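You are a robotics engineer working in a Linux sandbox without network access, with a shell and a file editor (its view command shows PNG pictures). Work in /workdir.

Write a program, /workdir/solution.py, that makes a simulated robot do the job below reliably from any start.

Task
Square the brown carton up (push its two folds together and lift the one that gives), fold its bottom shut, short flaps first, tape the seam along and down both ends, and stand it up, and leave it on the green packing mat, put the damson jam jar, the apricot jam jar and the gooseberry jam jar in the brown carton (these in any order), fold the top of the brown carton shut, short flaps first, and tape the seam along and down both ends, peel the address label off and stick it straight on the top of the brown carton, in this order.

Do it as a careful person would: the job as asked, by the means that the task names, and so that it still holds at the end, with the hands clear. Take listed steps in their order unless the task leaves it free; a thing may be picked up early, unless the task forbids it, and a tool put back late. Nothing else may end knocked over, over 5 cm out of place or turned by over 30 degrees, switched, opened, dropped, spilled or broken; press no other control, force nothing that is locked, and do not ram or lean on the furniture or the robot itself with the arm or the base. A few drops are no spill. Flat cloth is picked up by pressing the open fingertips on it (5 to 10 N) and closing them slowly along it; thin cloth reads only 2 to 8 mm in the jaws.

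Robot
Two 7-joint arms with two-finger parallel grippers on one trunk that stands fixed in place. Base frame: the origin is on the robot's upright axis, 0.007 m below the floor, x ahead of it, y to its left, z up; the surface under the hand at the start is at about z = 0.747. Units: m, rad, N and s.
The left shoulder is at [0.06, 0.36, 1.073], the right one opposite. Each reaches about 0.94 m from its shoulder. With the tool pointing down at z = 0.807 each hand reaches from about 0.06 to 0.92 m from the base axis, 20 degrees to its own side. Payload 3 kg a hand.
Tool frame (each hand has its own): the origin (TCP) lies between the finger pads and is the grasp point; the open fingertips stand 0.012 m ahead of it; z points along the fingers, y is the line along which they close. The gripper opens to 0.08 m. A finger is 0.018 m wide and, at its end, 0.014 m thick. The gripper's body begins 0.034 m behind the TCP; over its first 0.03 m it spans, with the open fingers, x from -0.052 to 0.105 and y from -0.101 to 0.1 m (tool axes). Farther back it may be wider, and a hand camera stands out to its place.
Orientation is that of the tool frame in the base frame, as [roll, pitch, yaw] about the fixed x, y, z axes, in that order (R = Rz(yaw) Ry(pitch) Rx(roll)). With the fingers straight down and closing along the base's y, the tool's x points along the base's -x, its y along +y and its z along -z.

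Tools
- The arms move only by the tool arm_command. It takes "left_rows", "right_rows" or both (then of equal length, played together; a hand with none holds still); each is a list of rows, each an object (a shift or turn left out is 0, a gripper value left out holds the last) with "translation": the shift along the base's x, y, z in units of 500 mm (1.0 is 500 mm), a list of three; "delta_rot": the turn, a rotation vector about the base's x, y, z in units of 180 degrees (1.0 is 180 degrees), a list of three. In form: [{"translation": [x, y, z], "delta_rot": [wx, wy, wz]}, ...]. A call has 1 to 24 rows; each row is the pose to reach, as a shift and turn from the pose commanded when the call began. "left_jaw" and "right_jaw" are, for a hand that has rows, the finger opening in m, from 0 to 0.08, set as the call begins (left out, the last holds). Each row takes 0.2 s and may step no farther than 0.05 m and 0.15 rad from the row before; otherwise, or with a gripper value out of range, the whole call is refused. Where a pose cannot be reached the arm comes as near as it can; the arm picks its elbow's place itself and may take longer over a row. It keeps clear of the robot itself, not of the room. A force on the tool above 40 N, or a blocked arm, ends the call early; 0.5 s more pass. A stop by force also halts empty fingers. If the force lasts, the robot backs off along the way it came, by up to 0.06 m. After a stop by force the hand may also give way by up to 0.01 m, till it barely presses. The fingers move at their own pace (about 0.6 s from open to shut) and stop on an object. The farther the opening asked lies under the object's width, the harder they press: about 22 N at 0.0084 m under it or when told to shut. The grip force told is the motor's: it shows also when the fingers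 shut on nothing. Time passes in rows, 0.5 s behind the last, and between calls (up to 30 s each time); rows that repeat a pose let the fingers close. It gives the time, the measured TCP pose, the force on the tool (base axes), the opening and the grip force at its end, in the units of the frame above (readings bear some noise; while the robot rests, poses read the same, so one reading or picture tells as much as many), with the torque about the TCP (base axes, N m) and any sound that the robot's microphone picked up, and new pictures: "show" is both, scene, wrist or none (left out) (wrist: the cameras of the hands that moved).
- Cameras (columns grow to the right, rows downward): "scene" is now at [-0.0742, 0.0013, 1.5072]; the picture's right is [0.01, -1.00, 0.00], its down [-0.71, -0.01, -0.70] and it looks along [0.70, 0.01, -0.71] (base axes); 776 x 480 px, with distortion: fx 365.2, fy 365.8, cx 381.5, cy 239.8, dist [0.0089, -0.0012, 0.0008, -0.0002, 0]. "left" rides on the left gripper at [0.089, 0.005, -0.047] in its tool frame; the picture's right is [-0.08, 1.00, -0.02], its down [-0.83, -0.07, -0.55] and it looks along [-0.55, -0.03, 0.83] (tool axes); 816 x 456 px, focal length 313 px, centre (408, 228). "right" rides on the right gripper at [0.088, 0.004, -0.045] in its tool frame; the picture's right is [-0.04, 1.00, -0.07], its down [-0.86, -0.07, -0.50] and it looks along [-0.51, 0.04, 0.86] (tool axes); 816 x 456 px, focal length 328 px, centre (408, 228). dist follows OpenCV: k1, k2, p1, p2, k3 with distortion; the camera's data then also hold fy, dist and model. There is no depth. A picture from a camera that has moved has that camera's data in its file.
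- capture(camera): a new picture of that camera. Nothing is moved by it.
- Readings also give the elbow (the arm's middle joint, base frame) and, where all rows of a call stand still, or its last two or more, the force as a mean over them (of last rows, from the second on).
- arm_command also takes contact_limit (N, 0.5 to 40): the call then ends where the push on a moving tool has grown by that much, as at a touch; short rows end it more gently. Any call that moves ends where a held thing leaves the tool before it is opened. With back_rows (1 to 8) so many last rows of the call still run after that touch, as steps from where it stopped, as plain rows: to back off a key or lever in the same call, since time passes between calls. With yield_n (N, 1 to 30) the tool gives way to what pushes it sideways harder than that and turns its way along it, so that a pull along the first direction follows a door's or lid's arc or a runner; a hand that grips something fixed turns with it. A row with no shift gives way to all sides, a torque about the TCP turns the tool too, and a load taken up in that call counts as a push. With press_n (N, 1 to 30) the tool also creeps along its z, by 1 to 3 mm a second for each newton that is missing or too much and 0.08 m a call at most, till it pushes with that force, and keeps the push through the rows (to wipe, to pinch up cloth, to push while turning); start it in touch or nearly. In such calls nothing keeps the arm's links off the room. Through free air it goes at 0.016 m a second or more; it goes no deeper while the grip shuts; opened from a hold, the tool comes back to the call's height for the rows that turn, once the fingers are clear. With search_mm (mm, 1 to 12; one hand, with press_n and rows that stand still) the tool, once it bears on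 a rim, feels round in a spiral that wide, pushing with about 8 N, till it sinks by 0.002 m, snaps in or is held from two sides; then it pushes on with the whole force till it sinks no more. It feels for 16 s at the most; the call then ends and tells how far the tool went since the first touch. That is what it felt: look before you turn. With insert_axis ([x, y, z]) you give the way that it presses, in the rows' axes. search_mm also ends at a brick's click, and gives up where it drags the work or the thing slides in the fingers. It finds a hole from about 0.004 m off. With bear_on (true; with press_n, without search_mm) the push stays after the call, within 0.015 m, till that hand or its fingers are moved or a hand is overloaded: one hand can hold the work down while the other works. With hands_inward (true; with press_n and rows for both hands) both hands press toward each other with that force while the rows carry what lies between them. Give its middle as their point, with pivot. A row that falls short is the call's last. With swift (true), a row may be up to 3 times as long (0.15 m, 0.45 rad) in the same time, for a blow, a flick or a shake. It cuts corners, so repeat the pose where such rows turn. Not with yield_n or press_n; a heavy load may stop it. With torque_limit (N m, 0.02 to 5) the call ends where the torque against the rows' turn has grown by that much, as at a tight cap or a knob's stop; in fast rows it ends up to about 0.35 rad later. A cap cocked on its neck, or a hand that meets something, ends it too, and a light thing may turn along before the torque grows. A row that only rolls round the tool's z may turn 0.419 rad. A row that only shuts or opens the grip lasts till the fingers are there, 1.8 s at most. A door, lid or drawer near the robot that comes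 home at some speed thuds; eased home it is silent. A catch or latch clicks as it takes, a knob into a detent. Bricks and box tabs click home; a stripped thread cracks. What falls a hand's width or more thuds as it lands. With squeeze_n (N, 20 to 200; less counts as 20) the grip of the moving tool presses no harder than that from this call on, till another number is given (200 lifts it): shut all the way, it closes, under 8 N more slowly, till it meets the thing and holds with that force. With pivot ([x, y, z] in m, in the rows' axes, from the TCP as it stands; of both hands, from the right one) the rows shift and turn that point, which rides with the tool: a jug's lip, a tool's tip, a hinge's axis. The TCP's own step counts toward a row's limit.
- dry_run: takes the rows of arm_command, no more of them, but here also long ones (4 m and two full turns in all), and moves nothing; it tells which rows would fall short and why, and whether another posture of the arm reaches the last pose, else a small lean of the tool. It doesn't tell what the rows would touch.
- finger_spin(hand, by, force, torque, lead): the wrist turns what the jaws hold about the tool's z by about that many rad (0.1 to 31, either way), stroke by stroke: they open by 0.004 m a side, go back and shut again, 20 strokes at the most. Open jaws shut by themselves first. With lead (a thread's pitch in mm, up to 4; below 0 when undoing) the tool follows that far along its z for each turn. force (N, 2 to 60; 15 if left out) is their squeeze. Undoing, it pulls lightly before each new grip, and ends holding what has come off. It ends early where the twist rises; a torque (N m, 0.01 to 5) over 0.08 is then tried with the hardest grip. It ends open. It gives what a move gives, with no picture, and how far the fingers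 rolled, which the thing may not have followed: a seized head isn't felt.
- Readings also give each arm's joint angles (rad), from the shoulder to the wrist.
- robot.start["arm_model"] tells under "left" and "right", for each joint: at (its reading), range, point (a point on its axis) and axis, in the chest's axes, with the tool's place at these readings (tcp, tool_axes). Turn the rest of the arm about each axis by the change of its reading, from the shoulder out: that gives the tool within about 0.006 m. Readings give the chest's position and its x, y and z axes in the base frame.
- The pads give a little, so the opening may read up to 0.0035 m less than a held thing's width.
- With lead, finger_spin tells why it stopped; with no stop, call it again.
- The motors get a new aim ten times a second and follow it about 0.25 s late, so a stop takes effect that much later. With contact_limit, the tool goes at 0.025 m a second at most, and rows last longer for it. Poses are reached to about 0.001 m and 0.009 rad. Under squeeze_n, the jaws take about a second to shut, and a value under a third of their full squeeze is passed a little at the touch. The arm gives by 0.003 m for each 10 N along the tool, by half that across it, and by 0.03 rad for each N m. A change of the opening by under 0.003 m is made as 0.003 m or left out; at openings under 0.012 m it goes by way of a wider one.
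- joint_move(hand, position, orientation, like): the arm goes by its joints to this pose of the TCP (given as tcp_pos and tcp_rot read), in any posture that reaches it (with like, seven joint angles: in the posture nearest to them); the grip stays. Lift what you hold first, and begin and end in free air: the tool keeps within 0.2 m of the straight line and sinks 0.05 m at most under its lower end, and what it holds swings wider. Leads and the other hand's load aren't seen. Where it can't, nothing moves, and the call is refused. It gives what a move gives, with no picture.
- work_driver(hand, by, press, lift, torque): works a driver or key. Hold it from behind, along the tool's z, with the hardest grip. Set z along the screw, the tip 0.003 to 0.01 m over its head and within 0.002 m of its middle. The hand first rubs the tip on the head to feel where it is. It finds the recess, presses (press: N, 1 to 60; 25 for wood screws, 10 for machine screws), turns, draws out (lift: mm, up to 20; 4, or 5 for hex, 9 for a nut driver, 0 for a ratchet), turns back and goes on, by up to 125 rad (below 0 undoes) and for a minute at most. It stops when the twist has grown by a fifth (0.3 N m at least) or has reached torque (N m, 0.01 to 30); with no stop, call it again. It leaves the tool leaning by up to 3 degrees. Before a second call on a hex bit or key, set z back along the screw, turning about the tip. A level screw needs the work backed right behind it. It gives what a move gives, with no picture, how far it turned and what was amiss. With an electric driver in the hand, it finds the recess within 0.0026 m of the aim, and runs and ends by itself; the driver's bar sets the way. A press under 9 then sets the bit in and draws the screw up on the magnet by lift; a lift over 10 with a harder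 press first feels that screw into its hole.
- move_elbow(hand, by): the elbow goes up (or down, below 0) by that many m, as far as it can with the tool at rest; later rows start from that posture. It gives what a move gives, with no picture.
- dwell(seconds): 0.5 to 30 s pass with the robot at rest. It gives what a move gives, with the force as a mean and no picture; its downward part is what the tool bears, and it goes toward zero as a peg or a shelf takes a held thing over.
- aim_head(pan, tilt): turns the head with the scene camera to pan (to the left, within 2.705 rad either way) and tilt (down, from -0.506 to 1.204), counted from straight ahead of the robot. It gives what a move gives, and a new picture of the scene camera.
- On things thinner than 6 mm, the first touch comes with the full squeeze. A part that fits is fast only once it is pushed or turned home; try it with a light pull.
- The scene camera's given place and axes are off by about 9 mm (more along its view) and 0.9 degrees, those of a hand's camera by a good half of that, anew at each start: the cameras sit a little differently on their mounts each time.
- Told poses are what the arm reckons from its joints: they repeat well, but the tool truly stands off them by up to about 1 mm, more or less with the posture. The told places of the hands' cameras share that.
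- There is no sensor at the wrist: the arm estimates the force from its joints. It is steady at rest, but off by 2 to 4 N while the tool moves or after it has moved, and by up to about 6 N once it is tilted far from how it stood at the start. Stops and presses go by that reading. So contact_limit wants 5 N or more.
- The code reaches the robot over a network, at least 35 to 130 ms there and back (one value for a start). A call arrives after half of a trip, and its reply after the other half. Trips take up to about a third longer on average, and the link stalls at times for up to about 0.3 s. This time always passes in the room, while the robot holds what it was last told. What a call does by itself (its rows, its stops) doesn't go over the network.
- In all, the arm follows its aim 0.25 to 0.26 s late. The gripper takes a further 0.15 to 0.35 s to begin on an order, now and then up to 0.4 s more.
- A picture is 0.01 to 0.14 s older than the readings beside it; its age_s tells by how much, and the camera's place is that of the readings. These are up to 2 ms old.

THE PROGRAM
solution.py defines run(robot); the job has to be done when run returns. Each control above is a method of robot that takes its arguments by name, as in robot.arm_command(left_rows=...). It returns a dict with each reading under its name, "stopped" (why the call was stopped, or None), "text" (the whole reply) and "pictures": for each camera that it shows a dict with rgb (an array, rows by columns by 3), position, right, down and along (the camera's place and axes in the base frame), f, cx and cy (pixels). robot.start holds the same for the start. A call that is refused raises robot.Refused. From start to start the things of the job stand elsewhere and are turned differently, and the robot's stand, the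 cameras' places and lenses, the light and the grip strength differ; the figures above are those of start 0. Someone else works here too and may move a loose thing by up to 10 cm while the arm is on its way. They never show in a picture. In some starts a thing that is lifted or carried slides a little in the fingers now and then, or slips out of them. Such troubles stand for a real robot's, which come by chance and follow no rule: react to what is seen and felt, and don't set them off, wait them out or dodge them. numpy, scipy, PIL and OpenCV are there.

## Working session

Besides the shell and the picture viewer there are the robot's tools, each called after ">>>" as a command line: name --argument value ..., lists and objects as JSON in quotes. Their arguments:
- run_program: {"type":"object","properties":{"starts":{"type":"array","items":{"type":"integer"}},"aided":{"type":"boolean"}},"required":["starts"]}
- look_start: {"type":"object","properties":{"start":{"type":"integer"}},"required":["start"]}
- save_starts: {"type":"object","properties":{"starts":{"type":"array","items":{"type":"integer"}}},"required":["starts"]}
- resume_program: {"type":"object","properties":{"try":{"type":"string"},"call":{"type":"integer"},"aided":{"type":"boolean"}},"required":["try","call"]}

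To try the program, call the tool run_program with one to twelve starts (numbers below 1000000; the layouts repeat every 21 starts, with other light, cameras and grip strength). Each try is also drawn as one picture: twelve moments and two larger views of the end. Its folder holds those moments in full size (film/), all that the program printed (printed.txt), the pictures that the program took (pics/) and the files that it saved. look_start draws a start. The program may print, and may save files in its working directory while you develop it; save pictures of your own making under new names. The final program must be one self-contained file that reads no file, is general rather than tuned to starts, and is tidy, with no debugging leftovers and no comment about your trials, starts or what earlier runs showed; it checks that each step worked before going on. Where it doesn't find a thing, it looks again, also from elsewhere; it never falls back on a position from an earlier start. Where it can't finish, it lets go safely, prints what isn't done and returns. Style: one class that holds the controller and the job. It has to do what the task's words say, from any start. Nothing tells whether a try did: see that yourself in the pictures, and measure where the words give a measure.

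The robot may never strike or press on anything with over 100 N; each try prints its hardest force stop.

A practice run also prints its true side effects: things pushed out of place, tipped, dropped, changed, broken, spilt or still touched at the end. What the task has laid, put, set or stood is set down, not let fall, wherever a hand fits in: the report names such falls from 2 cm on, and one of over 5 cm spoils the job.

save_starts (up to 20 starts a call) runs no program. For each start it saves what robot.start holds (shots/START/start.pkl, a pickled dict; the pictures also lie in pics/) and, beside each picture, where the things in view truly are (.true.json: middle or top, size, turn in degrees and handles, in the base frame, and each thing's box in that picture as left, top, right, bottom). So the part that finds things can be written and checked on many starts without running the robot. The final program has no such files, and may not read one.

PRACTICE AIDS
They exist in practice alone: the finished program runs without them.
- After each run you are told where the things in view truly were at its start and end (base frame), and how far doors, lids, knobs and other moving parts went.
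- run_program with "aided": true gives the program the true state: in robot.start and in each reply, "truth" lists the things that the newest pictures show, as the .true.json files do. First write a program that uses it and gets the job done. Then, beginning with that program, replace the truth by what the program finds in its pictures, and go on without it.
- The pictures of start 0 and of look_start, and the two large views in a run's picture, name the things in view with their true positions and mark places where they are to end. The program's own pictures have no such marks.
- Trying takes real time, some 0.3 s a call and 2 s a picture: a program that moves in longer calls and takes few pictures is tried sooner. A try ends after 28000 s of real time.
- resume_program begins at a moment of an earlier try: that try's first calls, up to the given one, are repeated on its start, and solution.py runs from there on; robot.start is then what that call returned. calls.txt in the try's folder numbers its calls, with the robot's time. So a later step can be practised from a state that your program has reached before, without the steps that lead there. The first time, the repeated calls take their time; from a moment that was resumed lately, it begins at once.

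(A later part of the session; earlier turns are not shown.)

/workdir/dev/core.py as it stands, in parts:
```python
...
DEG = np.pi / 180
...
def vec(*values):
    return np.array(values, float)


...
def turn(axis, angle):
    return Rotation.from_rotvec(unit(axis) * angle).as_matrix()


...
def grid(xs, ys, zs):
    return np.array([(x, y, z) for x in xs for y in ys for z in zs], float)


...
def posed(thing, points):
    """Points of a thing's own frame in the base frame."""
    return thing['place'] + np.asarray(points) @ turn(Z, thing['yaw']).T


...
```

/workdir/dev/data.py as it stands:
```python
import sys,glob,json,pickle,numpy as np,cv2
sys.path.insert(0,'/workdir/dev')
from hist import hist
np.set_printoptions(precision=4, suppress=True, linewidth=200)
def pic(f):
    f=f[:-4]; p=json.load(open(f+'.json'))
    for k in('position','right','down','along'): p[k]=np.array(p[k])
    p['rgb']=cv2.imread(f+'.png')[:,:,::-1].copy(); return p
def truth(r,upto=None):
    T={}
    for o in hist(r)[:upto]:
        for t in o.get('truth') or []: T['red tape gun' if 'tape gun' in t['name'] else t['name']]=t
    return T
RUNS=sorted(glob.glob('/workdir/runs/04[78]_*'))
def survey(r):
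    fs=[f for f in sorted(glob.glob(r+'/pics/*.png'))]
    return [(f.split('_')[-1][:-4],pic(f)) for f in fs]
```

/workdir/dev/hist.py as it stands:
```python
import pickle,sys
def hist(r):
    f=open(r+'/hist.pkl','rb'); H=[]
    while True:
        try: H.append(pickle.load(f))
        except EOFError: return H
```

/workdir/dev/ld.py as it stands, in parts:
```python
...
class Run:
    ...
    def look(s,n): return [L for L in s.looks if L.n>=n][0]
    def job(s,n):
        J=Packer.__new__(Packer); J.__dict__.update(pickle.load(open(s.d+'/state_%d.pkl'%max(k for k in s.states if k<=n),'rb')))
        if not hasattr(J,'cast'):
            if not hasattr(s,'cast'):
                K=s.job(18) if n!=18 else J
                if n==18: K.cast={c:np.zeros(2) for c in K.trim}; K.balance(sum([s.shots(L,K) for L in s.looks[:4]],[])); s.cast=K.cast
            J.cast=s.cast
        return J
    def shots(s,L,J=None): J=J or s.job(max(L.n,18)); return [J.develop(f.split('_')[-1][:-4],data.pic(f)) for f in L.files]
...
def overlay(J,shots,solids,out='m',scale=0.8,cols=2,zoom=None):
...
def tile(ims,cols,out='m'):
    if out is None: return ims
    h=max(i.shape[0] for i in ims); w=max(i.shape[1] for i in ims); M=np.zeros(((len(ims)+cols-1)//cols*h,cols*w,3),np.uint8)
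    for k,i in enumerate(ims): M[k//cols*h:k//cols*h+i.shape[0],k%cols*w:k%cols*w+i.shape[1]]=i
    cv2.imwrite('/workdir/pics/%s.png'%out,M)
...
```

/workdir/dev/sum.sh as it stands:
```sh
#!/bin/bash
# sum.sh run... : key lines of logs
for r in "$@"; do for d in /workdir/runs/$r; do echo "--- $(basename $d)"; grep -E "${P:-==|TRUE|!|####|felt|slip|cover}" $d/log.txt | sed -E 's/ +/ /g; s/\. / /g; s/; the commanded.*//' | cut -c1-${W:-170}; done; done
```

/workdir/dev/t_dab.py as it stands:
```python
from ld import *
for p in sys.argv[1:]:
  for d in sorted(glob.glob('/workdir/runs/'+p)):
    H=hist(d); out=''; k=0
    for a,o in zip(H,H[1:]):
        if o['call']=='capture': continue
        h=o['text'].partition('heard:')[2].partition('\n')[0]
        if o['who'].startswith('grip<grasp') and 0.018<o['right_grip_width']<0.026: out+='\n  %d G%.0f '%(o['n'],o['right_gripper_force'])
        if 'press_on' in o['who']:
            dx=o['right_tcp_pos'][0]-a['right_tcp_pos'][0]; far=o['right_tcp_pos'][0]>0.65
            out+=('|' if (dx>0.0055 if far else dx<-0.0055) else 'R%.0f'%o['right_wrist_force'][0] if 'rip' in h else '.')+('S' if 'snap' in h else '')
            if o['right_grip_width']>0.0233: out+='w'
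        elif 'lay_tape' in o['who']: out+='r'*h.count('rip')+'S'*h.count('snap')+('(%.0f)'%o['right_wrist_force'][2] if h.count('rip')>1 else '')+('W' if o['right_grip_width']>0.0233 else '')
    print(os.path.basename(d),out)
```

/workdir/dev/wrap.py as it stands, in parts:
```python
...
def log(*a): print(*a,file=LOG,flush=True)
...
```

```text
truly, at the start (base frame, m): brown carton middle [0.746, -0.003, 0.743], turned -95.0 degrees; green packing mat top [0.725, -0.039, 0.741], turned -91.0 degrees; damson jam jar middle [0.557, -0.114, 0.772], turned 89.0 degrees; brown carton inside top [0.704, 0.001, 0.814], turned -95.0 degrees; apricot jam jar middle [0.664, -0.269, 0.772], turned -26.0 degrees; gooseberry jam jar middle [0.908, -0.211, 0.772], turned -105.0 degrees; address label middle [0.698, 0.215, 0.816], turned -95.0 degrees; brown carton right bottom flap middle [0.652, -0.166, 0.745], turned to -0.0 degrees (shut 90.0, open 0.0); red tape gun middle [0.815, -0.411, 0.77], turned 39.0 degrees; label feeder middle [0.737, 0.211, 0.778], turned -95.0 degrees; brown carton back bottom flap middle [0.651, -0.135, 0.752], turned to 0.0 degrees (shut 90.0, open 0.0); brown carton right wall middle [0.731, -0.173, 0.745], turned to 2.0 degrees (shut 90.0, open 0.0); brown carton back wall middle [0.734, -0.142, 0.752], turned to 178.0 degrees (shut 90.0, open 0.0); brown carton right top flap middle [0.811, -0.179, 0.745], turned to -0.0 degrees (shut 90.0, open 0.0); brown carton left bottom flap middle [0.669, 0.034, 0.749], turned to 0.0 degrees (shut 90.0, open 0.0); brown carton back top flap middle [0.818, -0.149, 0.752], turned to 0.0 degrees (shut 90.0, open 0.0)
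truly, at the end (base frame, m): brown carton middle [0.684, -0.001, 0.791], turned -2.0 degrees; address label middle [0.645, -0.036, 0.841], turned -93.0 degrees; label feeder middle [0.737, 0.211, 0.778], turned -95.0 degrees; brown carton back top flap middle [0.68, -0.108, 0.839], turned to 90.2 degrees (shut 90.0, open 0.0); brown carton front top flap middle [0.682, -0.036, 0.839], turned to 90.2 degrees (shut 90.0, open 0.0); brown carton back wall middle [0.679, -0.144, 0.791], turned to 90.2 degrees (shut 90.0, open 0.0); brown carton left top flap middle [0.615, -0.07, 0.835], turned to 89.9 degrees (shut 90.0, open 0.0); brown carton right top flap middle [0.747, -0.075, 0.835], turned to 89.9 degrees (shut 90.0, open 0.0); red tape gun middle [0.816, -0.411, 0.77], turned 39.0 degrees; brown carton left wall middle [0.58, -0.069, 0.791], turned to 89.8 degrees (shut 90.0, open 0.0); brown carton right wall middle [0.783, -0.076, 0.791], turned to 89.8 degrees (shut 90.0, open 0.0)
truly, parts that move: brown carton right bottom flap turns from 90 (shut) to 0 (open) degrees: -0 at the start, -0 to 151.9 on the way, 89.7 at the end; brown carton back bottom flap turns from 90 (shut) to 0 (open) degrees: 0 at the start, -0.2 to 90.4 on the way, 90 at the end; brown carton right wall turns from 90 (shut) to 0 (open) degrees: 2 at the start, 2 to 135 on the way, 89.8 at the end; brown carton back wall turns from 90 (shut) to 0 (open) degrees: 178 at the start, 45 to 178 on the way, 90.2 at the end; brown carton right top flap turns from 90 (shut) to 0 (open) degrees: -0 at the start, -0.3 to 90 on the way, 89.9 at the end; brown carton left bottom flap turns from 90 (shut) to 0 (open) degrees: 0 at the start, 0 to 151.2 on the way, 89.7 at the end; brown carton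 back top flap turns from 90 (shut) to 0 (open) degrees: 0 at the start, -103.1 to 90.3 on the way, 90.2 at the end; brown carton front bottom flap turns from 90 (shut) to 0 (open) degrees: 0 at the start, 0 to 90.4 on the way, 90 at the end
The carton is packed, taped and labelled.

start 91: the program ran to its end; ended at 938 s after 589 calls; force stops 0; side effects: none; picture: runs/067_start91/film.png
truly, at the start (base frame, m): brown carton middle [0.674, 0.083, 0.748], turned -81.0 degrees; green packing mat top [0.766, 0.024, 0.746], turned -91.0 degrees; damson jam jar middle [0.598, -0.223, 0.777], turned -85.0 degrees; brown carton inside top [0.632, 0.077, 0.82], turned -81.0 degrees; apricot jam jar middle [0.692, -0.227, 0.777], turned -139.0 degrees; gooseberry jam jar middle [0.855, -0.209, 0.777], turned 2.0 degrees; address label middle [0.81, 0.343, 0.821], turned -81.0 degrees; brown carton left bottom flap middle [0.59, 0.101, 0.754], turned to 0.0 degrees (shut 90.0, open 0.0); brown carton right bottom flap middle [0.62, -0.097, 0.75], turned to -0.0 degrees (shut 90.0, open 0.0); brown carton back bottom flap middle [0.612, -0.068, 0.757], turned to 0.0 degrees (shut 90.0, open 0.0); brown carton front bottom flap middle [0.591, 0.07, 0.748], turned to 0.0 degrees (shut 90.0, open 0.0); brown carton left wall middle [0.669, 0.113, 0.754], turned to 2.0 degrees (shut 90.0, open 0.0); brown carton back wall middle [0.695, -0.055, 0.757], turned to 178.0 degrees (shut 90.0, open 0.0); brown carton back top flap middle [0.778, -0.043, 0.757], turned to 0.0 degrees (shut 90.0, open 0.0); brown carton left top flap middle [0.748, 0.125, 0.754], turned to 0.0 degrees (shut 90.0, open 0.0); brown carton front top flap middle [0.757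, 0.096, 0.748], turned to 0.0 degrees (shut 90.0, open 0.0)
truly, at the end (base frame, m): brown carton middle [0.723, -0.009, 0.796], turned -3.0 degrees; green packing mat top [0.766, 0.024, 0.746], turned -91.0 degrees; address label middle [0.684, -0.044, 0.846], turned -94.0 degrees; brown carton front top flap middle [0.721, -0.045, 0.844], turned to 90.2 degrees (shut 90.0, open 0.0); brown carton back top flap middle [0.718, -0.117, 0.844], turned to 90.2 degrees (shut 90.0, open 0.0); brown carton back wall middle [0.716, -0.153, 0.796], turned to 90.5 degrees (shut 90.0, open 0.0); brown carton left top flap middle [0.654, -0.077, 0.84], turned to 89.9 degrees (shut 90.0, open 0.0); brown carton right top flap middle [0.786, -0.085, 0.84], turned to 89.9 degrees (shut 90.0, open 0.0); red tape gun middle [0.886, -0.351, 0.775], turned 57.0 degrees; brown carton left wall middle [0.618, -0.075, 0.796], turned to 89.5 degrees (shut 90.0, open 0.0); label feeder middle [0.849, 0.349, 0.784], turned -81.0 degrees; brown carton right wall middle [0.821, -0.087, 0.796], turned to 89.5 degrees (shut 90.0, open 0.0)
truly, parts that move: brown carton left bottom flap turns from 90 (shut) to 0 (open) degrees: 0 at the start, 0 to 152.8 on the way, 89.8 at the end; brown carton right bottom flap turns from 90 (shut) to 0 (open) degrees: -0 at the start, -0 to 149 on the way, 89.8 at the end; brown carton back bottom flap turns from 90 (shut) to 0 (open) degrees: 0 at the start, 0 to 90.5 on the way, 90 at the end; brown carton front bottom flap turns from 90 (shut) to 0 (open) degrees: 0 at the start, 0 to 90.5 on the way, 90.1 at the end; brown carton left wall turns from 90 (shut) to 0 (open) degrees: 2 at the start, 2 to 135 on the way, 89.5 at the end; brown carton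 back wall turns from 90 (shut) to 0 (open) degrees: 178 at the start, 45 to 178 on the way, 90.5 at the end; brown carton back top flap turns from 90 (shut) to 0 (open) degrees: 0 at the start, -102.4 to 90.3 on the way, 90.2 at the end; brown carton left top flap turns from 90 (shut) to 0 (open) degrees: 0 at the start, -105.7 to 90 on the way, 89.9 at the end
The carton is packed, taped and labelled.

start 92: the program ran to its end; ended at 933 s after 571 calls; force stops 0; side effects: none; picture: runs/067_start92/film.png
truly, at the start (base frame, m): green packing mat top [0.702, -0.071, 0.73], turned -95.0 degrees; damson jam jar middle [0.834, -0.316, 0.762], turned 130.0 degrees; brown carton inside top [0.665, 0.051, 0.804], turned -114.0 degrees; apricot jam jar middle [0.629, -0.288, 0.762], turned 12.0 degrees; gooseberry jam jar middle [0.745, -0.276, 0.762], turned -61.0 degrees; address label middle [0.75, 0.24, 0.805], turned -65.0 degrees; brown carton left bottom flap middle [0.643, 0.093, 0.738], turned to 0.0 degrees (shut 90.0, open 0.0); brown carton front bottom flap middle [0.627, 0.067, 0.732], turned to 0.0 degrees (shut 90.0, open 0.0); brown carton left wall middle [0.716, 0.061, 0.738], turned to 2.0 degrees (shut 90.0, open 0.0); red tape gun middle [0.675, -0.482, 0.759], turned 6.0 degrees; brown carton right top flap middle [0.708, -0.154, 0.734], turned to -0.0 degrees (shut 90.0, open 0.0); label feeder middle [0.786, 0.256, 0.768], turned -65.0 degrees; brown carton back bottom flap middle [0.571, -0.061, 0.741], turned to 0.0 degrees (shut 90.0, open 0.0); brown carton right wall middle [0.635, -0.122, 0.734], turned to 2.0 degrees (shut 90.0, open 0.0); brown carton back top flap middle [0.724, -0.128, 0.741],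 turned to 0.0 degrees (shut 90.0, open 0.0); brown carton back wall middle [0.647, -0.094, 0.741], turned to 178.0 degrees (shut 90.0, open 0.0)
truly, at the end (base frame, m): brown carton middle [0.665, 0.009, 0.78], turned -6.0 degrees; address label middle [0.624, -0.025, 0.83], turned -96.0 degrees; brown carton front top flap middle [0.662, -0.027, 0.828], turned to 90.2 degrees (shut 90.0, open 0.0); brown carton back top flap middle [0.657, -0.099, 0.828], turned to 90.2 degrees (shut 90.0, open 0.0); brown carton back wall middle [0.654, -0.135, 0.78], turned to 91.2 degrees (shut 90.0, open 0.0); brown carton left top flap middle [0.594, -0.056, 0.825], turned to 89.9 degrees (shut 90.0, open 0.0); label feeder middle [0.786, 0.256, 0.768], turned -65.0 degrees; brown carton right top flap middle [0.725, -0.07, 0.825], turned to 89.9 degrees (shut 90.0, open 0.0); red tape gun middle [0.677, -0.482, 0.759], turned 6.0 degrees; brown carton left wall middle [0.558, -0.053, 0.78], turned to 88.8 degrees (shut 90.0, open 0.0); brown carton right wall middle [0.761, -0.073, 0.78], turned to 88.8 degrees (shut 90.0, open 0.0)
truly, parts that move: brown carton left bottom flap turns from 90 (shut) to 0 (open) degrees: 0 at the start, 0 to 153 on the way, 89.8 at the end; brown carton front bottom flap turns from 90 (shut) to 0 (open) degrees: 0 at the start, 0 to 90.5 on the way, 90.1 at the end; brown carton left wall turns from 90 (shut) to 0 (open) degrees: 2 at the start, 2 to 135 on the way, 88.8 at the end; brown carton right top flap turns from 90 (shut) to 0 (open) degrees: -0 at the start, -0.6 to 90 on the way, 89.9 at the end; brown carton back bottom flap turns from 90 (shut) to 0 (open) degrees: 0 at the start, -0.1 to 90.4 on the way, 90 at the end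; brown carton right wall turns from 90 (shut) to 0 (open) degrees: 2 at the start, 2 to 135 on the way, 88.8 at the end; brown carton back top flap turns from 90 (shut) to 0 (open) degrees: 0 at the start, -104.5 to 90.3 on the way, 90.2 at the end; brown carton back wall turns from 90 (shut) to 0 (open) degrees: 178 at the start, 45 to 178 on the way, 91.2 at the end
The carton is packed, taped and labelled.

start 93: the program ran to its end; ended at 956 s after 583 calls; force stops 0; side effects: none; picture: runs/067_start93/film.png
truly, at the start (base frame, m): brown carton middle [0.683, -0.007, 0.74], turned -84.0 degrees; green packing mat top [0.713, -0.11, 0.738], turned -94.0 degrees; damson jam jar middle [0.549, -0.326, 0.77], turned -116.0 degrees; brown carton inside top [0.641, -0.011, 0.812], turned -84.0 degrees; apricot jam jar middle [0.641, -0.34, 0.77], turned -97.0 degrees; gooseberry jam jar middle [0.726, -0.353, 0.77], turned 58.0 degrees; address label middle [0.719, 0.229, 0.814], turned -131.0 degrees; brown carton left bottom flap middle [0.6, 0.015, 0.747], turned to 0.0 degrees (shut 90.0, open 0.0); brown carton front bottom flap middle [0.6, -0.016, 0.74], turned to 0.0 degrees (shut 90.0, open 0.0); brown carton right bottom flap middle [0.622, -0.184, 0.743], turned to -0.0 degrees (shut 90.0, open 0.0); brown carton back bottom flap middle [0.614, -0.155, 0.749], turned to 0.0 degrees (shut 90.0, open 0.0); brown carton left wall middle [0.68, 0.023, 0.747], turned to 2.0 degrees (shut 90.0, open 0.0); brown carton back wall middle [0.698, -0.146, 0.749], turned to 178.0 degrees (shut 90.0, open 0.0); label feeder middle [0.748, 0.203, 0.776], turned -131.0 degrees; brown carton left top flap middle [0.759, 0.032, 0.747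], turned to 0.0 degrees (shut 90.0, open 0.0); brown carton front top flap middle [0.766, 0.002, 0.74], turned to 0.0 degrees (shut 90.0, open 0.0)
truly, at the end (base frame, m): brown carton middle [0.672, -0.025, 0.788], turned -4.0 degrees; address label middle [0.633, -0.057, 0.838], turned -95.0 degrees; brown carton back top flap middle [0.667, -0.133, 0.836], turned to 90.2 degrees (shut 90.0, open 0.0); brown carton front top flap middle [0.669, -0.06, 0.836], turned to 90.2 degrees (shut 90.0, open 0.0); label feeder middle [0.748, 0.203, 0.776], turned -131.0 degrees; brown carton back wall middle [0.664, -0.168, 0.788], turned to 91.3 degrees (shut 90.0, open 0.0); brown carton left top flap middle [0.602, -0.091, 0.833], turned to 89.9 degrees (shut 90.0, open 0.0); brown carton right top flap middle [0.734, -0.102, 0.833], turned to 89.9 degrees (shut 90.0, open 0.0); red tape gun middle [0.716, -0.5, 0.767], turned 58.0 degrees; brown carton left wall middle [0.566, -0.089, 0.788], turned to 88.7 degrees (shut 90.0, open 0.0); brown carton right wall middle [0.77, -0.105, 0.788], turned to 88.7 degrees (shut 90.0, open 0.0)
truly, parts that move: brown carton left bottom flap turns from 90 (shut) to 0 (open) degrees: 0 at the start, 0 to 151 on the way, 89.7 at the end; brown carton front bottom flap turns from 90 (shut) to 0 (open) degrees: 0 at the start, 0 to 90.4 on the way, 90.1 at the end; brown carton right bottom flap turns from 90 (shut) to 0 (open) degrees: -0 at the start, -0 to 149.9 on the way, 89.7 at the end; brown carton back bottom flap turns from 90 (shut) to 0 (open) degrees: 0 at the start, -0.3 to 90.4 on the way, 90 at the end; brown carton left wall turns from 90 (shut) to 0 (open) degrees: 2 at the start, 2 to 135 on the way, 88.7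 at the end; brown carton back wall turns from 90 (shut) to 0 (open) degrees: 178 at the start, 45 to 178 on the way, 91.3 at the end; brown carton left top flap turns from 90 (shut) to 0 (open) degrees: 0 at the start, -105.9 to 90 on the way, 89.9 at the end; brown carton front top flap turns from 90 (shut) to 0 (open) degrees: 0 at the start, -103.6 to 90.3 on the way, 90.2 at the end
The carton is packed, taped and labelled.

start 94: the program ran to its end; ended at 938 s after 574 calls; force stops 0; side effects: none; picture: runs/067_start94/film.png
truly, at the start (base frame, m): brown carton middle [0.697, -0.089, 0.743], turned -69.0 degrees; green packing mat top [0.73, -0.18, 0.741], turned -96.0 degrees; damson jam jar middle [0.579, -0.387, 0.774], turned -114.0 degrees; brown carton inside top [0.658, -0.104, 0.814], turned -69.0 degrees; apricot jam jar middle [0.553, -0.307, 0.774], turned 146.0 degrees; gooseberry jam jar middle [0.783, -0.447, 0.774], turned 98.0 degrees; address label middle [0.755, 0.119, 0.816], turned -104.0 degrees; brown carton back bottom flap middle [0.669, -0.25, 0.752], turned to 0.0 degrees (shut 90.0, open 0.0); brown carton right bottom flap middle [0.683, -0.276, 0.745], turned to -0.0 degrees (shut 90.0, open 0.0); red tape gun middle [0.723, -0.586, 0.77], turned 36.0 degrees; brown carton left bottom flap middle [0.611, -0.089, 0.749], turned to 0.0 degrees (shut 90.0, open 0.0); brown carton back wall middle [0.747, -0.219, 0.752], turned to 178.0 degrees (shut 90.0, open 0.0); brown carton front bottom flap middle [0.619, -0.119, 0.743], turned to 0.0 degrees (shut 90.0, open 0.0)
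truly, at the end (base frame, m): brown carton middle [0.687, -0.112, 0.791], turned -4.0 degrees; address label middle [0.65, -0.147, 0.841], turned -93.0 degrees; brown carton back top flap middle [0.683, -0.22, 0.839], turned to 90.2 degrees (shut 90.0, open 0.0); brown carton front top flap middle [0.685, -0.147, 0.839], turned to 90.2 degrees (shut 90.0, open 0.0); label feeder middle [0.793, 0.11, 0.778], turned -104.0 degrees; brown carton back wall middle [0.68, -0.255, 0.791], turned to 90.8 degrees (shut 90.0, open 0.0); brown carton left top flap middle [0.618, -0.179, 0.835], turned to 89.9 degrees (shut 90.0, open 0.0); brown carton right top flap middle [0.75, -0.188, 0.835], turned to 89.9 degrees (shut 90.0, open 0.0); red tape gun middle [0.727, -0.587, 0.77], turned 37.0 degrees; brown carton left wall middle [0.582, -0.177, 0.791], turned to 89.2 degrees (shut 90.0, open 0.0); brown carton right wall middle [0.786, -0.19, 0.791], turned to 89.2 degrees (shut 90.0, open 0.0)
truly, parts that move: brown carton back bottom flap turns from 90 (shut) to 0 (open) degrees: 0 at the start, -0.1 to 90.4 on the way, 90 at the end; brown carton right bottom flap turns from 90 (shut) to 0 (open) degrees: -0 at the start, -0 to 151.9 on the way, 89.7 at the end; brown carton left bottom flap turns from 90 (shut) to 0 (open) degrees: 0 at the start, 0 to 150 on the way, 89.7 at the end; brown carton back wall turns from 90 (shut) to 0 (open) degrees: 178 at the start, 45 to 178 on the way, 90.8 at the end; brown carton front bottom flap turns from 90 (shut) to 0 (open) degrees: 0 at the start, 0 to 90.4 on the way, 90 at the end; brown carton left wall turns from 90 (shut) to 0 (open) degrees: 2 at the start, 2 to 135 on the way, 89.2 at the end; brown carton left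 top flap turns from 90 (shut) to 0 (open) degrees: 0 at the start, -103.6 to 90.4 on the way, 89.9 at the end; brown carton front top flap turns from 90 (shut) to 0 (open) degrees: 0 at the start, -102.2 to 90.3 on the way, 90.2 at the end
The carton is packed, taped and labelled.

start 95: the program ran to its end; ended at 945 s after 576 calls; force stops 0; side effects: none; picture: runs/067_start95/film.png
truly, at the start (base frame, m): brown carton middle [0.696, 0.057, 0.739], turned -99.0 degrees; green packing mat top [0.732, -0.029, 0.737], turned -93.0 degrees; damson jam jar middle [0.572, -0.25, 0.769], turned 46.0 degrees; brown carton inside top [0.654, 0.064, 0.811], turned -99.0 degrees; apricot jam jar middle [0.682, -0.257, 0.769], turned -90.0 degrees; gooseberry jam jar middle [0.752, -0.269, 0.769], turned -86.0 degrees; address label middle [0.678, 0.269, 0.812], turned -93.0 degrees; label feeder middle [0.717, 0.267, 0.775], turned -93.0 degrees; brown carton left bottom flap middle [0.622, 0.1, 0.745], turned to 0.0 degrees (shut 90.0, open 0.0); brown carton right bottom flap middle [0.589, -0.097, 0.742], turned to -0.0 degrees (shut 90.0, open 0.0); brown carton back bottom flap middle [0.59, -0.067, 0.748], turned to 0.0 degrees (shut 90.0, open 0.0); brown carton left wall middle [0.701, 0.087, 0.745], turned to 2.0 degrees (shut 90.0, open 0.0); brown carton front bottom flap middle [0.613, 0.071, 0.739], turned to 0.0 degrees (shut 90.0, open 0.0); brown carton back wall middle [0.673, -0.081, 0.748], turned to 178.0 degrees (shut 90.0, open 0.0); brown carton left top flap middle [0.78, 0.074, 0.745], turned to 0.0 degrees (shut 90.0, open 0.0); brown carton front top flap middle [0.779, 0.044, 0.739], turned to 0.0 degrees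 (shut 90.0, open 0.0)
truly, at the end (base frame, m): brown carton middle [0.683, -0.003, 0.787], turned -4.0 degrees; green packing mat top [0.732, -0.029, 0.737], turned -93.0 degrees; address label middle [0.645, -0.037, 0.837], turned -94.0 degrees; brown carton back top flap middle [0.679, -0.111, 0.835], turned to 90.2 degrees (shut 90.0, open 0.0); brown carton front top flap middle [0.681, -0.039, 0.835], turned to 90.2 degrees (shut 90.0, open 0.0); label feeder middle [0.717, 0.267, 0.775], turned -93.0 degrees; brown carton back wall middle [0.677, -0.147, 0.787], turned to 91.1 degrees (shut 90.0, open 0.0); brown carton left top flap middle [0.614, -0.07, 0.832], turned to 89.9 degrees (shut 90.0, open 0.0); red tape gun middle [0.767, -0.395, 0.766], turned 0.0 degrees; brown carton right top flap middle [0.746, -0.08, 0.832], turned to 89.9 degrees (shut 90.0, open 0.0); brown carton left wall middle [0.578, -0.069, 0.787], turned to 88.9 degrees (shut 90.0, open 0.0); brown carton right wall middle [0.782, -0.082, 0.787], turned to 88.9 degrees (shut 90.0, open 0.0)
truly, parts that move: brown carton left bottom flap turns from 90 (shut) to 0 (open) degrees: 0 at the start, 0 to 149.1 on the way, 89.7 at the end; brown carton right bottom flap turns from 90 (shut) to 0 (open) degrees: -0 at the start, -0 to 152.3 on the way, 89.7 at the end; brown carton back bottom flap turns from 90 (shut) to 0 (open) degrees: 0 at the start, -0.2 to 90.4 on the way, 90 at the end; brown carton left wall turns from 90 (shut) to 0 (open) degrees: 2 at the start, 2 to 135 on the way, 88.9 at the end; brown carton front bottom flap turns from 90 (shut) to 0 (open) degrees: 0 at the start, 0 to 90.4 on the way, 90 at the end; brown carton back wall turns from 90 (shut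) to 0 (open) degrees: 178 at the start, 45 to 178 on the way, 91.1 at the end; brown carton left top flap turns from 90 (shut) to 0 (open) degrees: 0 at the start, -105.5 to 90.3 on the way, 89.9 at the end; brown carton front top flap turns from 90 (shut) to 0 (open) degrees: 0 at the start, -103.5 to 90.3 on the way, 90.2 at the end
The carton is packed, taped and labelled.
```

```bash
cd /workdir/dev; export OMP_NUM_THREADS=1; cp -r ../src ../dev/src_067; python t_dab.py '067_*'; P='!|#### F|cover 0|ends F' ./sum.sh '067_*'
```

```text
067_start84 
  194 G23 |...R2|....R3|....R2|rrrr(5)rrrr(5)r.R-3|..R-8|...R-8|S
  442 G23 |..R2|...R2|....R4|rrrr(5)rrrrr(6)r.R-6|..R-8|.R-6|S
067_start85 
  204 G38 |.R-1....R4|....R6|rrrr(6)rrrrr(6)r.R-7|.R-5|.R-5|S
  463 G38 |..R5|...R3|...R4|rrrr(5)rrrrr(4)r..R-6|..R-6|..R-6|S
067_start86 
  196 G33 |..R-0|...R2|...R2|rrrr(2)rrrrr(2)r..R-7|..R-7|..R-8|S
  457 G33 |..R2|..R-2....R1|rrrr(-0)rrrrr(2)r..R-13|..R-6|..R-7|S
067_start87 
  187 G43 |.R-0....R2|...R2|rrrr(5)rrrrr(5)r..R-10|..R-11|..R-9|S
  433 G43 |.R-1....R1|...R2|rrrr(6)rrrrr(6)r.R-6|..R-9|.R-6|S
067_start88 
  188 G35 |..R4|...R5|...R6|rrrr(8)rrrrr(8)r..R-6|.R-2|..R-6|S
  434 G35 |..R4|...R5|...R5|rrrr(7)rrrrr(7)r..R-4|..R-5|.R-1|S
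067_start89 
  186 G35 |..R6|...R5|...R6|rrrr(7)rrrrr(7)r.R-1|.R-3|.R-1|S
  443 G35 |..R5|...R5....R5.rrrr(5)rrrrr(5)r..R-5|.R0|..R-1|S
067_start90 
  189 G44 |...R8|...R7|...R6|rrrr(6)rrrrr(6)r.R-1|..R-5|..R-4|S
  434 G45 |..R6....R7|...R6|rrrrr(7)rrrr(6)r.R-3|..R-7|..R-4|S
067_start91 
  203 G33 |..R4|...R4|....R5|rrrr(7)rrrrr(10)r.R-2|.R-3|..R-4|S
  469 G32 |..R4....R4....R3|rrrr(6)rrrrr(6)r..R-2|..R-5|...R-6|S
067_start92 
  205 G29 |..R6|...R5|...R4|rrrr(8)rrrr(11)r.R-2|.R-2|.R-0|S
  454 G30 |..R6|...R5|...R6.rrrr(8)rrrrr(12)r..R-4|.R0|..R-5|S
067_start93 
  219 G27 |..R5|...R5|...R4|rrrr(5)rrrr(6)r..R-4|..R-5|..R-3|S
  464 G27 |..R5|...R4|...R4|rrrr(7)rrrrr(8)r..R-5|.R0|..R-4|S
067_start94 
  208 G26 |..R2|...R1|....R0|rrrr(-0)rrrrr(2)r..R-5|..R-6|..R-6|S
  455 G26 |...R2|....R4|...R2|rrrr(0)rrrrr(-0)r...R-8|...R-7|..R-3|S
067_start95 
  208 G22 |..R4|....R5|...R3|rrrr(7)rrrr(8)r.R-3|..R-4|..R-4|S
  456 G23 |..R3|...R5|...R3|rrrr(6)rrrrr(5)r..R-7|..R-3|...R-8|S
--- 067_start84
--- 067_start85
--- 067_start86
--- 067_start87
--- 067_start88
--- 067_start89
--- 067_start90
--- 067_start91
--- 067_start92
--- 067_start93
26 t38 lift_jar<park_jar:810 R[ 0.545 -0.325 0.823] F[ 1 -1 0] w0.0057 ! stopped in row 5 (right hand): the held thing left the tool
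26 !! SNAG stopped in row 5 (right hand): the held thing left the tool
--- 067_start94
--- 067_start95
```

View /workdir/runs/067_start85/film.png

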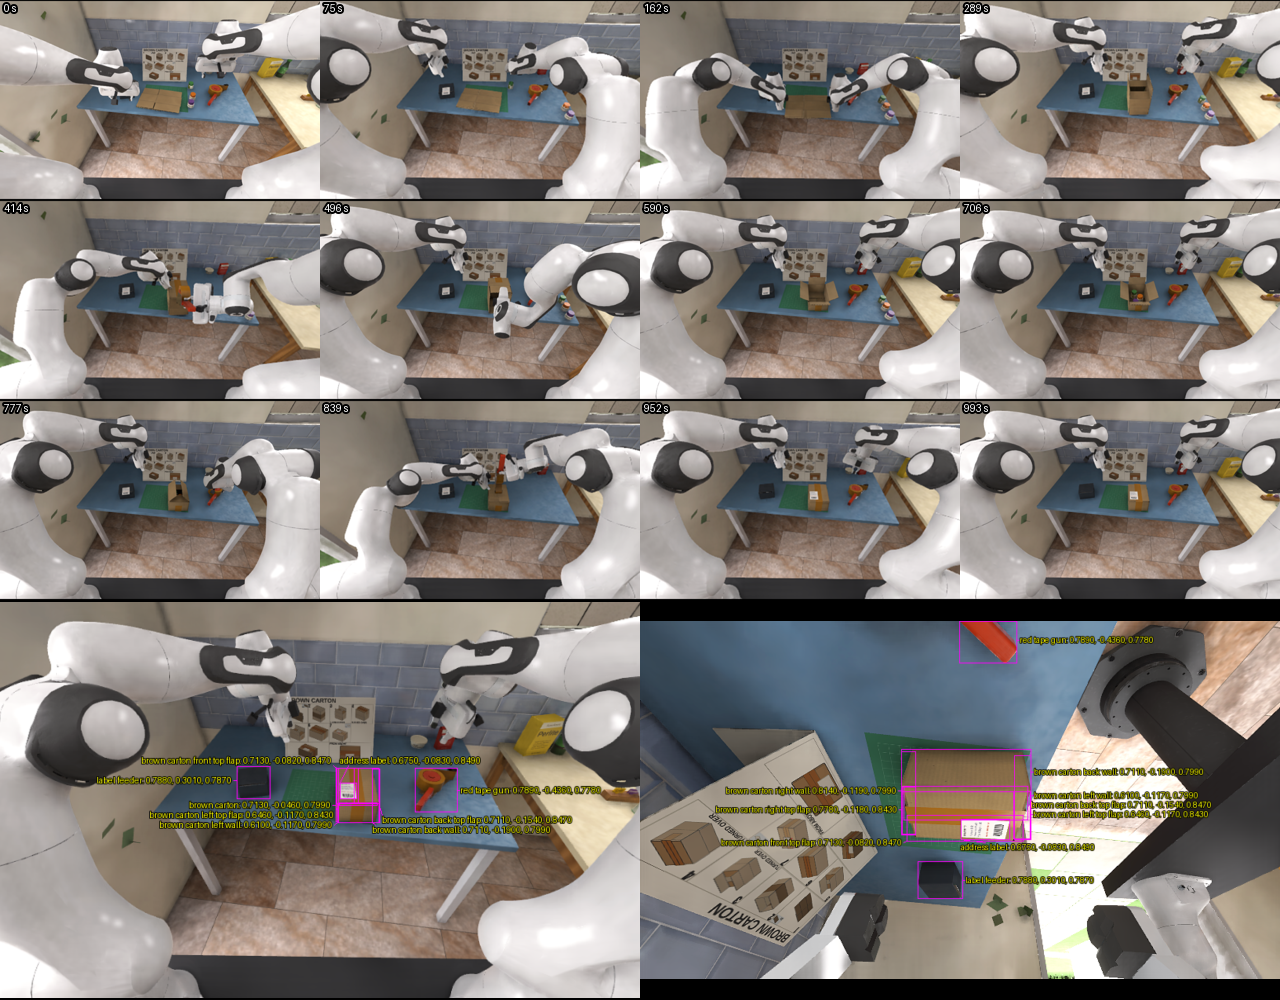

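```bash
cd /workdir/dev; export OMP_NUM_THREADS=1; cat > t_end.py <<'E'
from ld import *
import re
ims=[]
for p in sys.argv[1:]:
  for d in sorted(glob.glob('/workdir/runs/'+p)):
    R=Run(d); st={int(m[2]):int(m[1]) for m in re.finditer(r'(\d+) #### STEP (\d)',open(d+'/log.txt').read())}; st[9]=R.states[-1]
    out=[]
    for k in (5,6,7,9):
        J=R.job(st[k]); c=(posed(J.box,grid((-.1036,.1036),(-.0736,.0736),[0]))-J.mat['place'])@turn(Z,J.mat['yaw'])
        out.append(((vec(.15,.19)-abs(c[:,:2]).max(0))*1000).round())
    print(R.name,'mat %.3f %.0f'%(J.mat['place'][0],J.mat['yaw']/DEG),'box %.3f %.0f'%(J.box['place'][0],J.box['yaw']/DEG),'inside by',*out)
    for k,cam in((4,2),(6,0),(9,1)):
        J=R.job(st[k]); sh=R.shots(R.look(st[k]),J)[cam]; s=(1.0,2.3)[cam==0]
        ims+=[cv2.resize(overlay(J,[sh],[],out=None,scale=2,zoom=(J.box['place']+0.04*Z,int(250/s),int(190/s)))[0],(210,160),interpolation=cv2.INTER_AREA)]
tile(ims,6)
E
python t_end.py '067_*'
```

```text
067_start84 mat 0.712 -5 box 0.663 -4 inside by [-1. 89.] [-1. 88.] [-2. 90.] [-2. 90.]
067_start85 mat 0.767 -6 box 0.713 -1 inside by [-4.  5.] [-3.  3.] [-4.  3.] [-3.  3.]
067_start86 mat 0.756 -5 box 0.715 0 inside by [-3. 70.] [-4. 71.] [-5. 75.] [-4. 75.]
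067_start87 mat 0.711 -3 box 0.665 0 inside by [ 0. 86.] [-1. 82.] [-2. 82.] [-2. 82.]
067_start88 mat 0.737 0 box 0.681 -1 inside by [-8. 69.] [-7. 67.] [-12.  64.] [-11.  64.]
067_start89 mat 0.722 0 box 0.676 -3 inside by [ 1. 15.] [ 0. 16.] [-5. 12.] [-5. 12.]
067_start90 mat 0.725 -1 box 0.681 -2 inside by [ 3. 82.] [ 4. 83.] [ 2. 81.] [ 2. 81.]
067_start91 mat 0.766 -1 box 0.719 -3 inside by [ 2. 15.] [ 2. 14.] [-1.  7.] [-0.  8.]
067_start92 mat 0.702 -5 box 0.659 -6 inside by [  1. 104.] [  4. 109.] [  2. 111.] [  2. 110.]
067_start93 mat 0.712 -4 box 0.667 -4 inside by [ -0. 103.] [  1. 103.] [  0. 106.] [  0. 107.]
067_start94 mat 0.731 -6 box 0.684 -4 inside by [ -3. 102.] [ -3. 101.] [ -4. 103.] [ -3. 103.]
067_start95 mat 0.733 -3 box 0.680 -4 inside by [-2. 65.] [-2. 67.] [-6. 67.] [-5. 67.]
```

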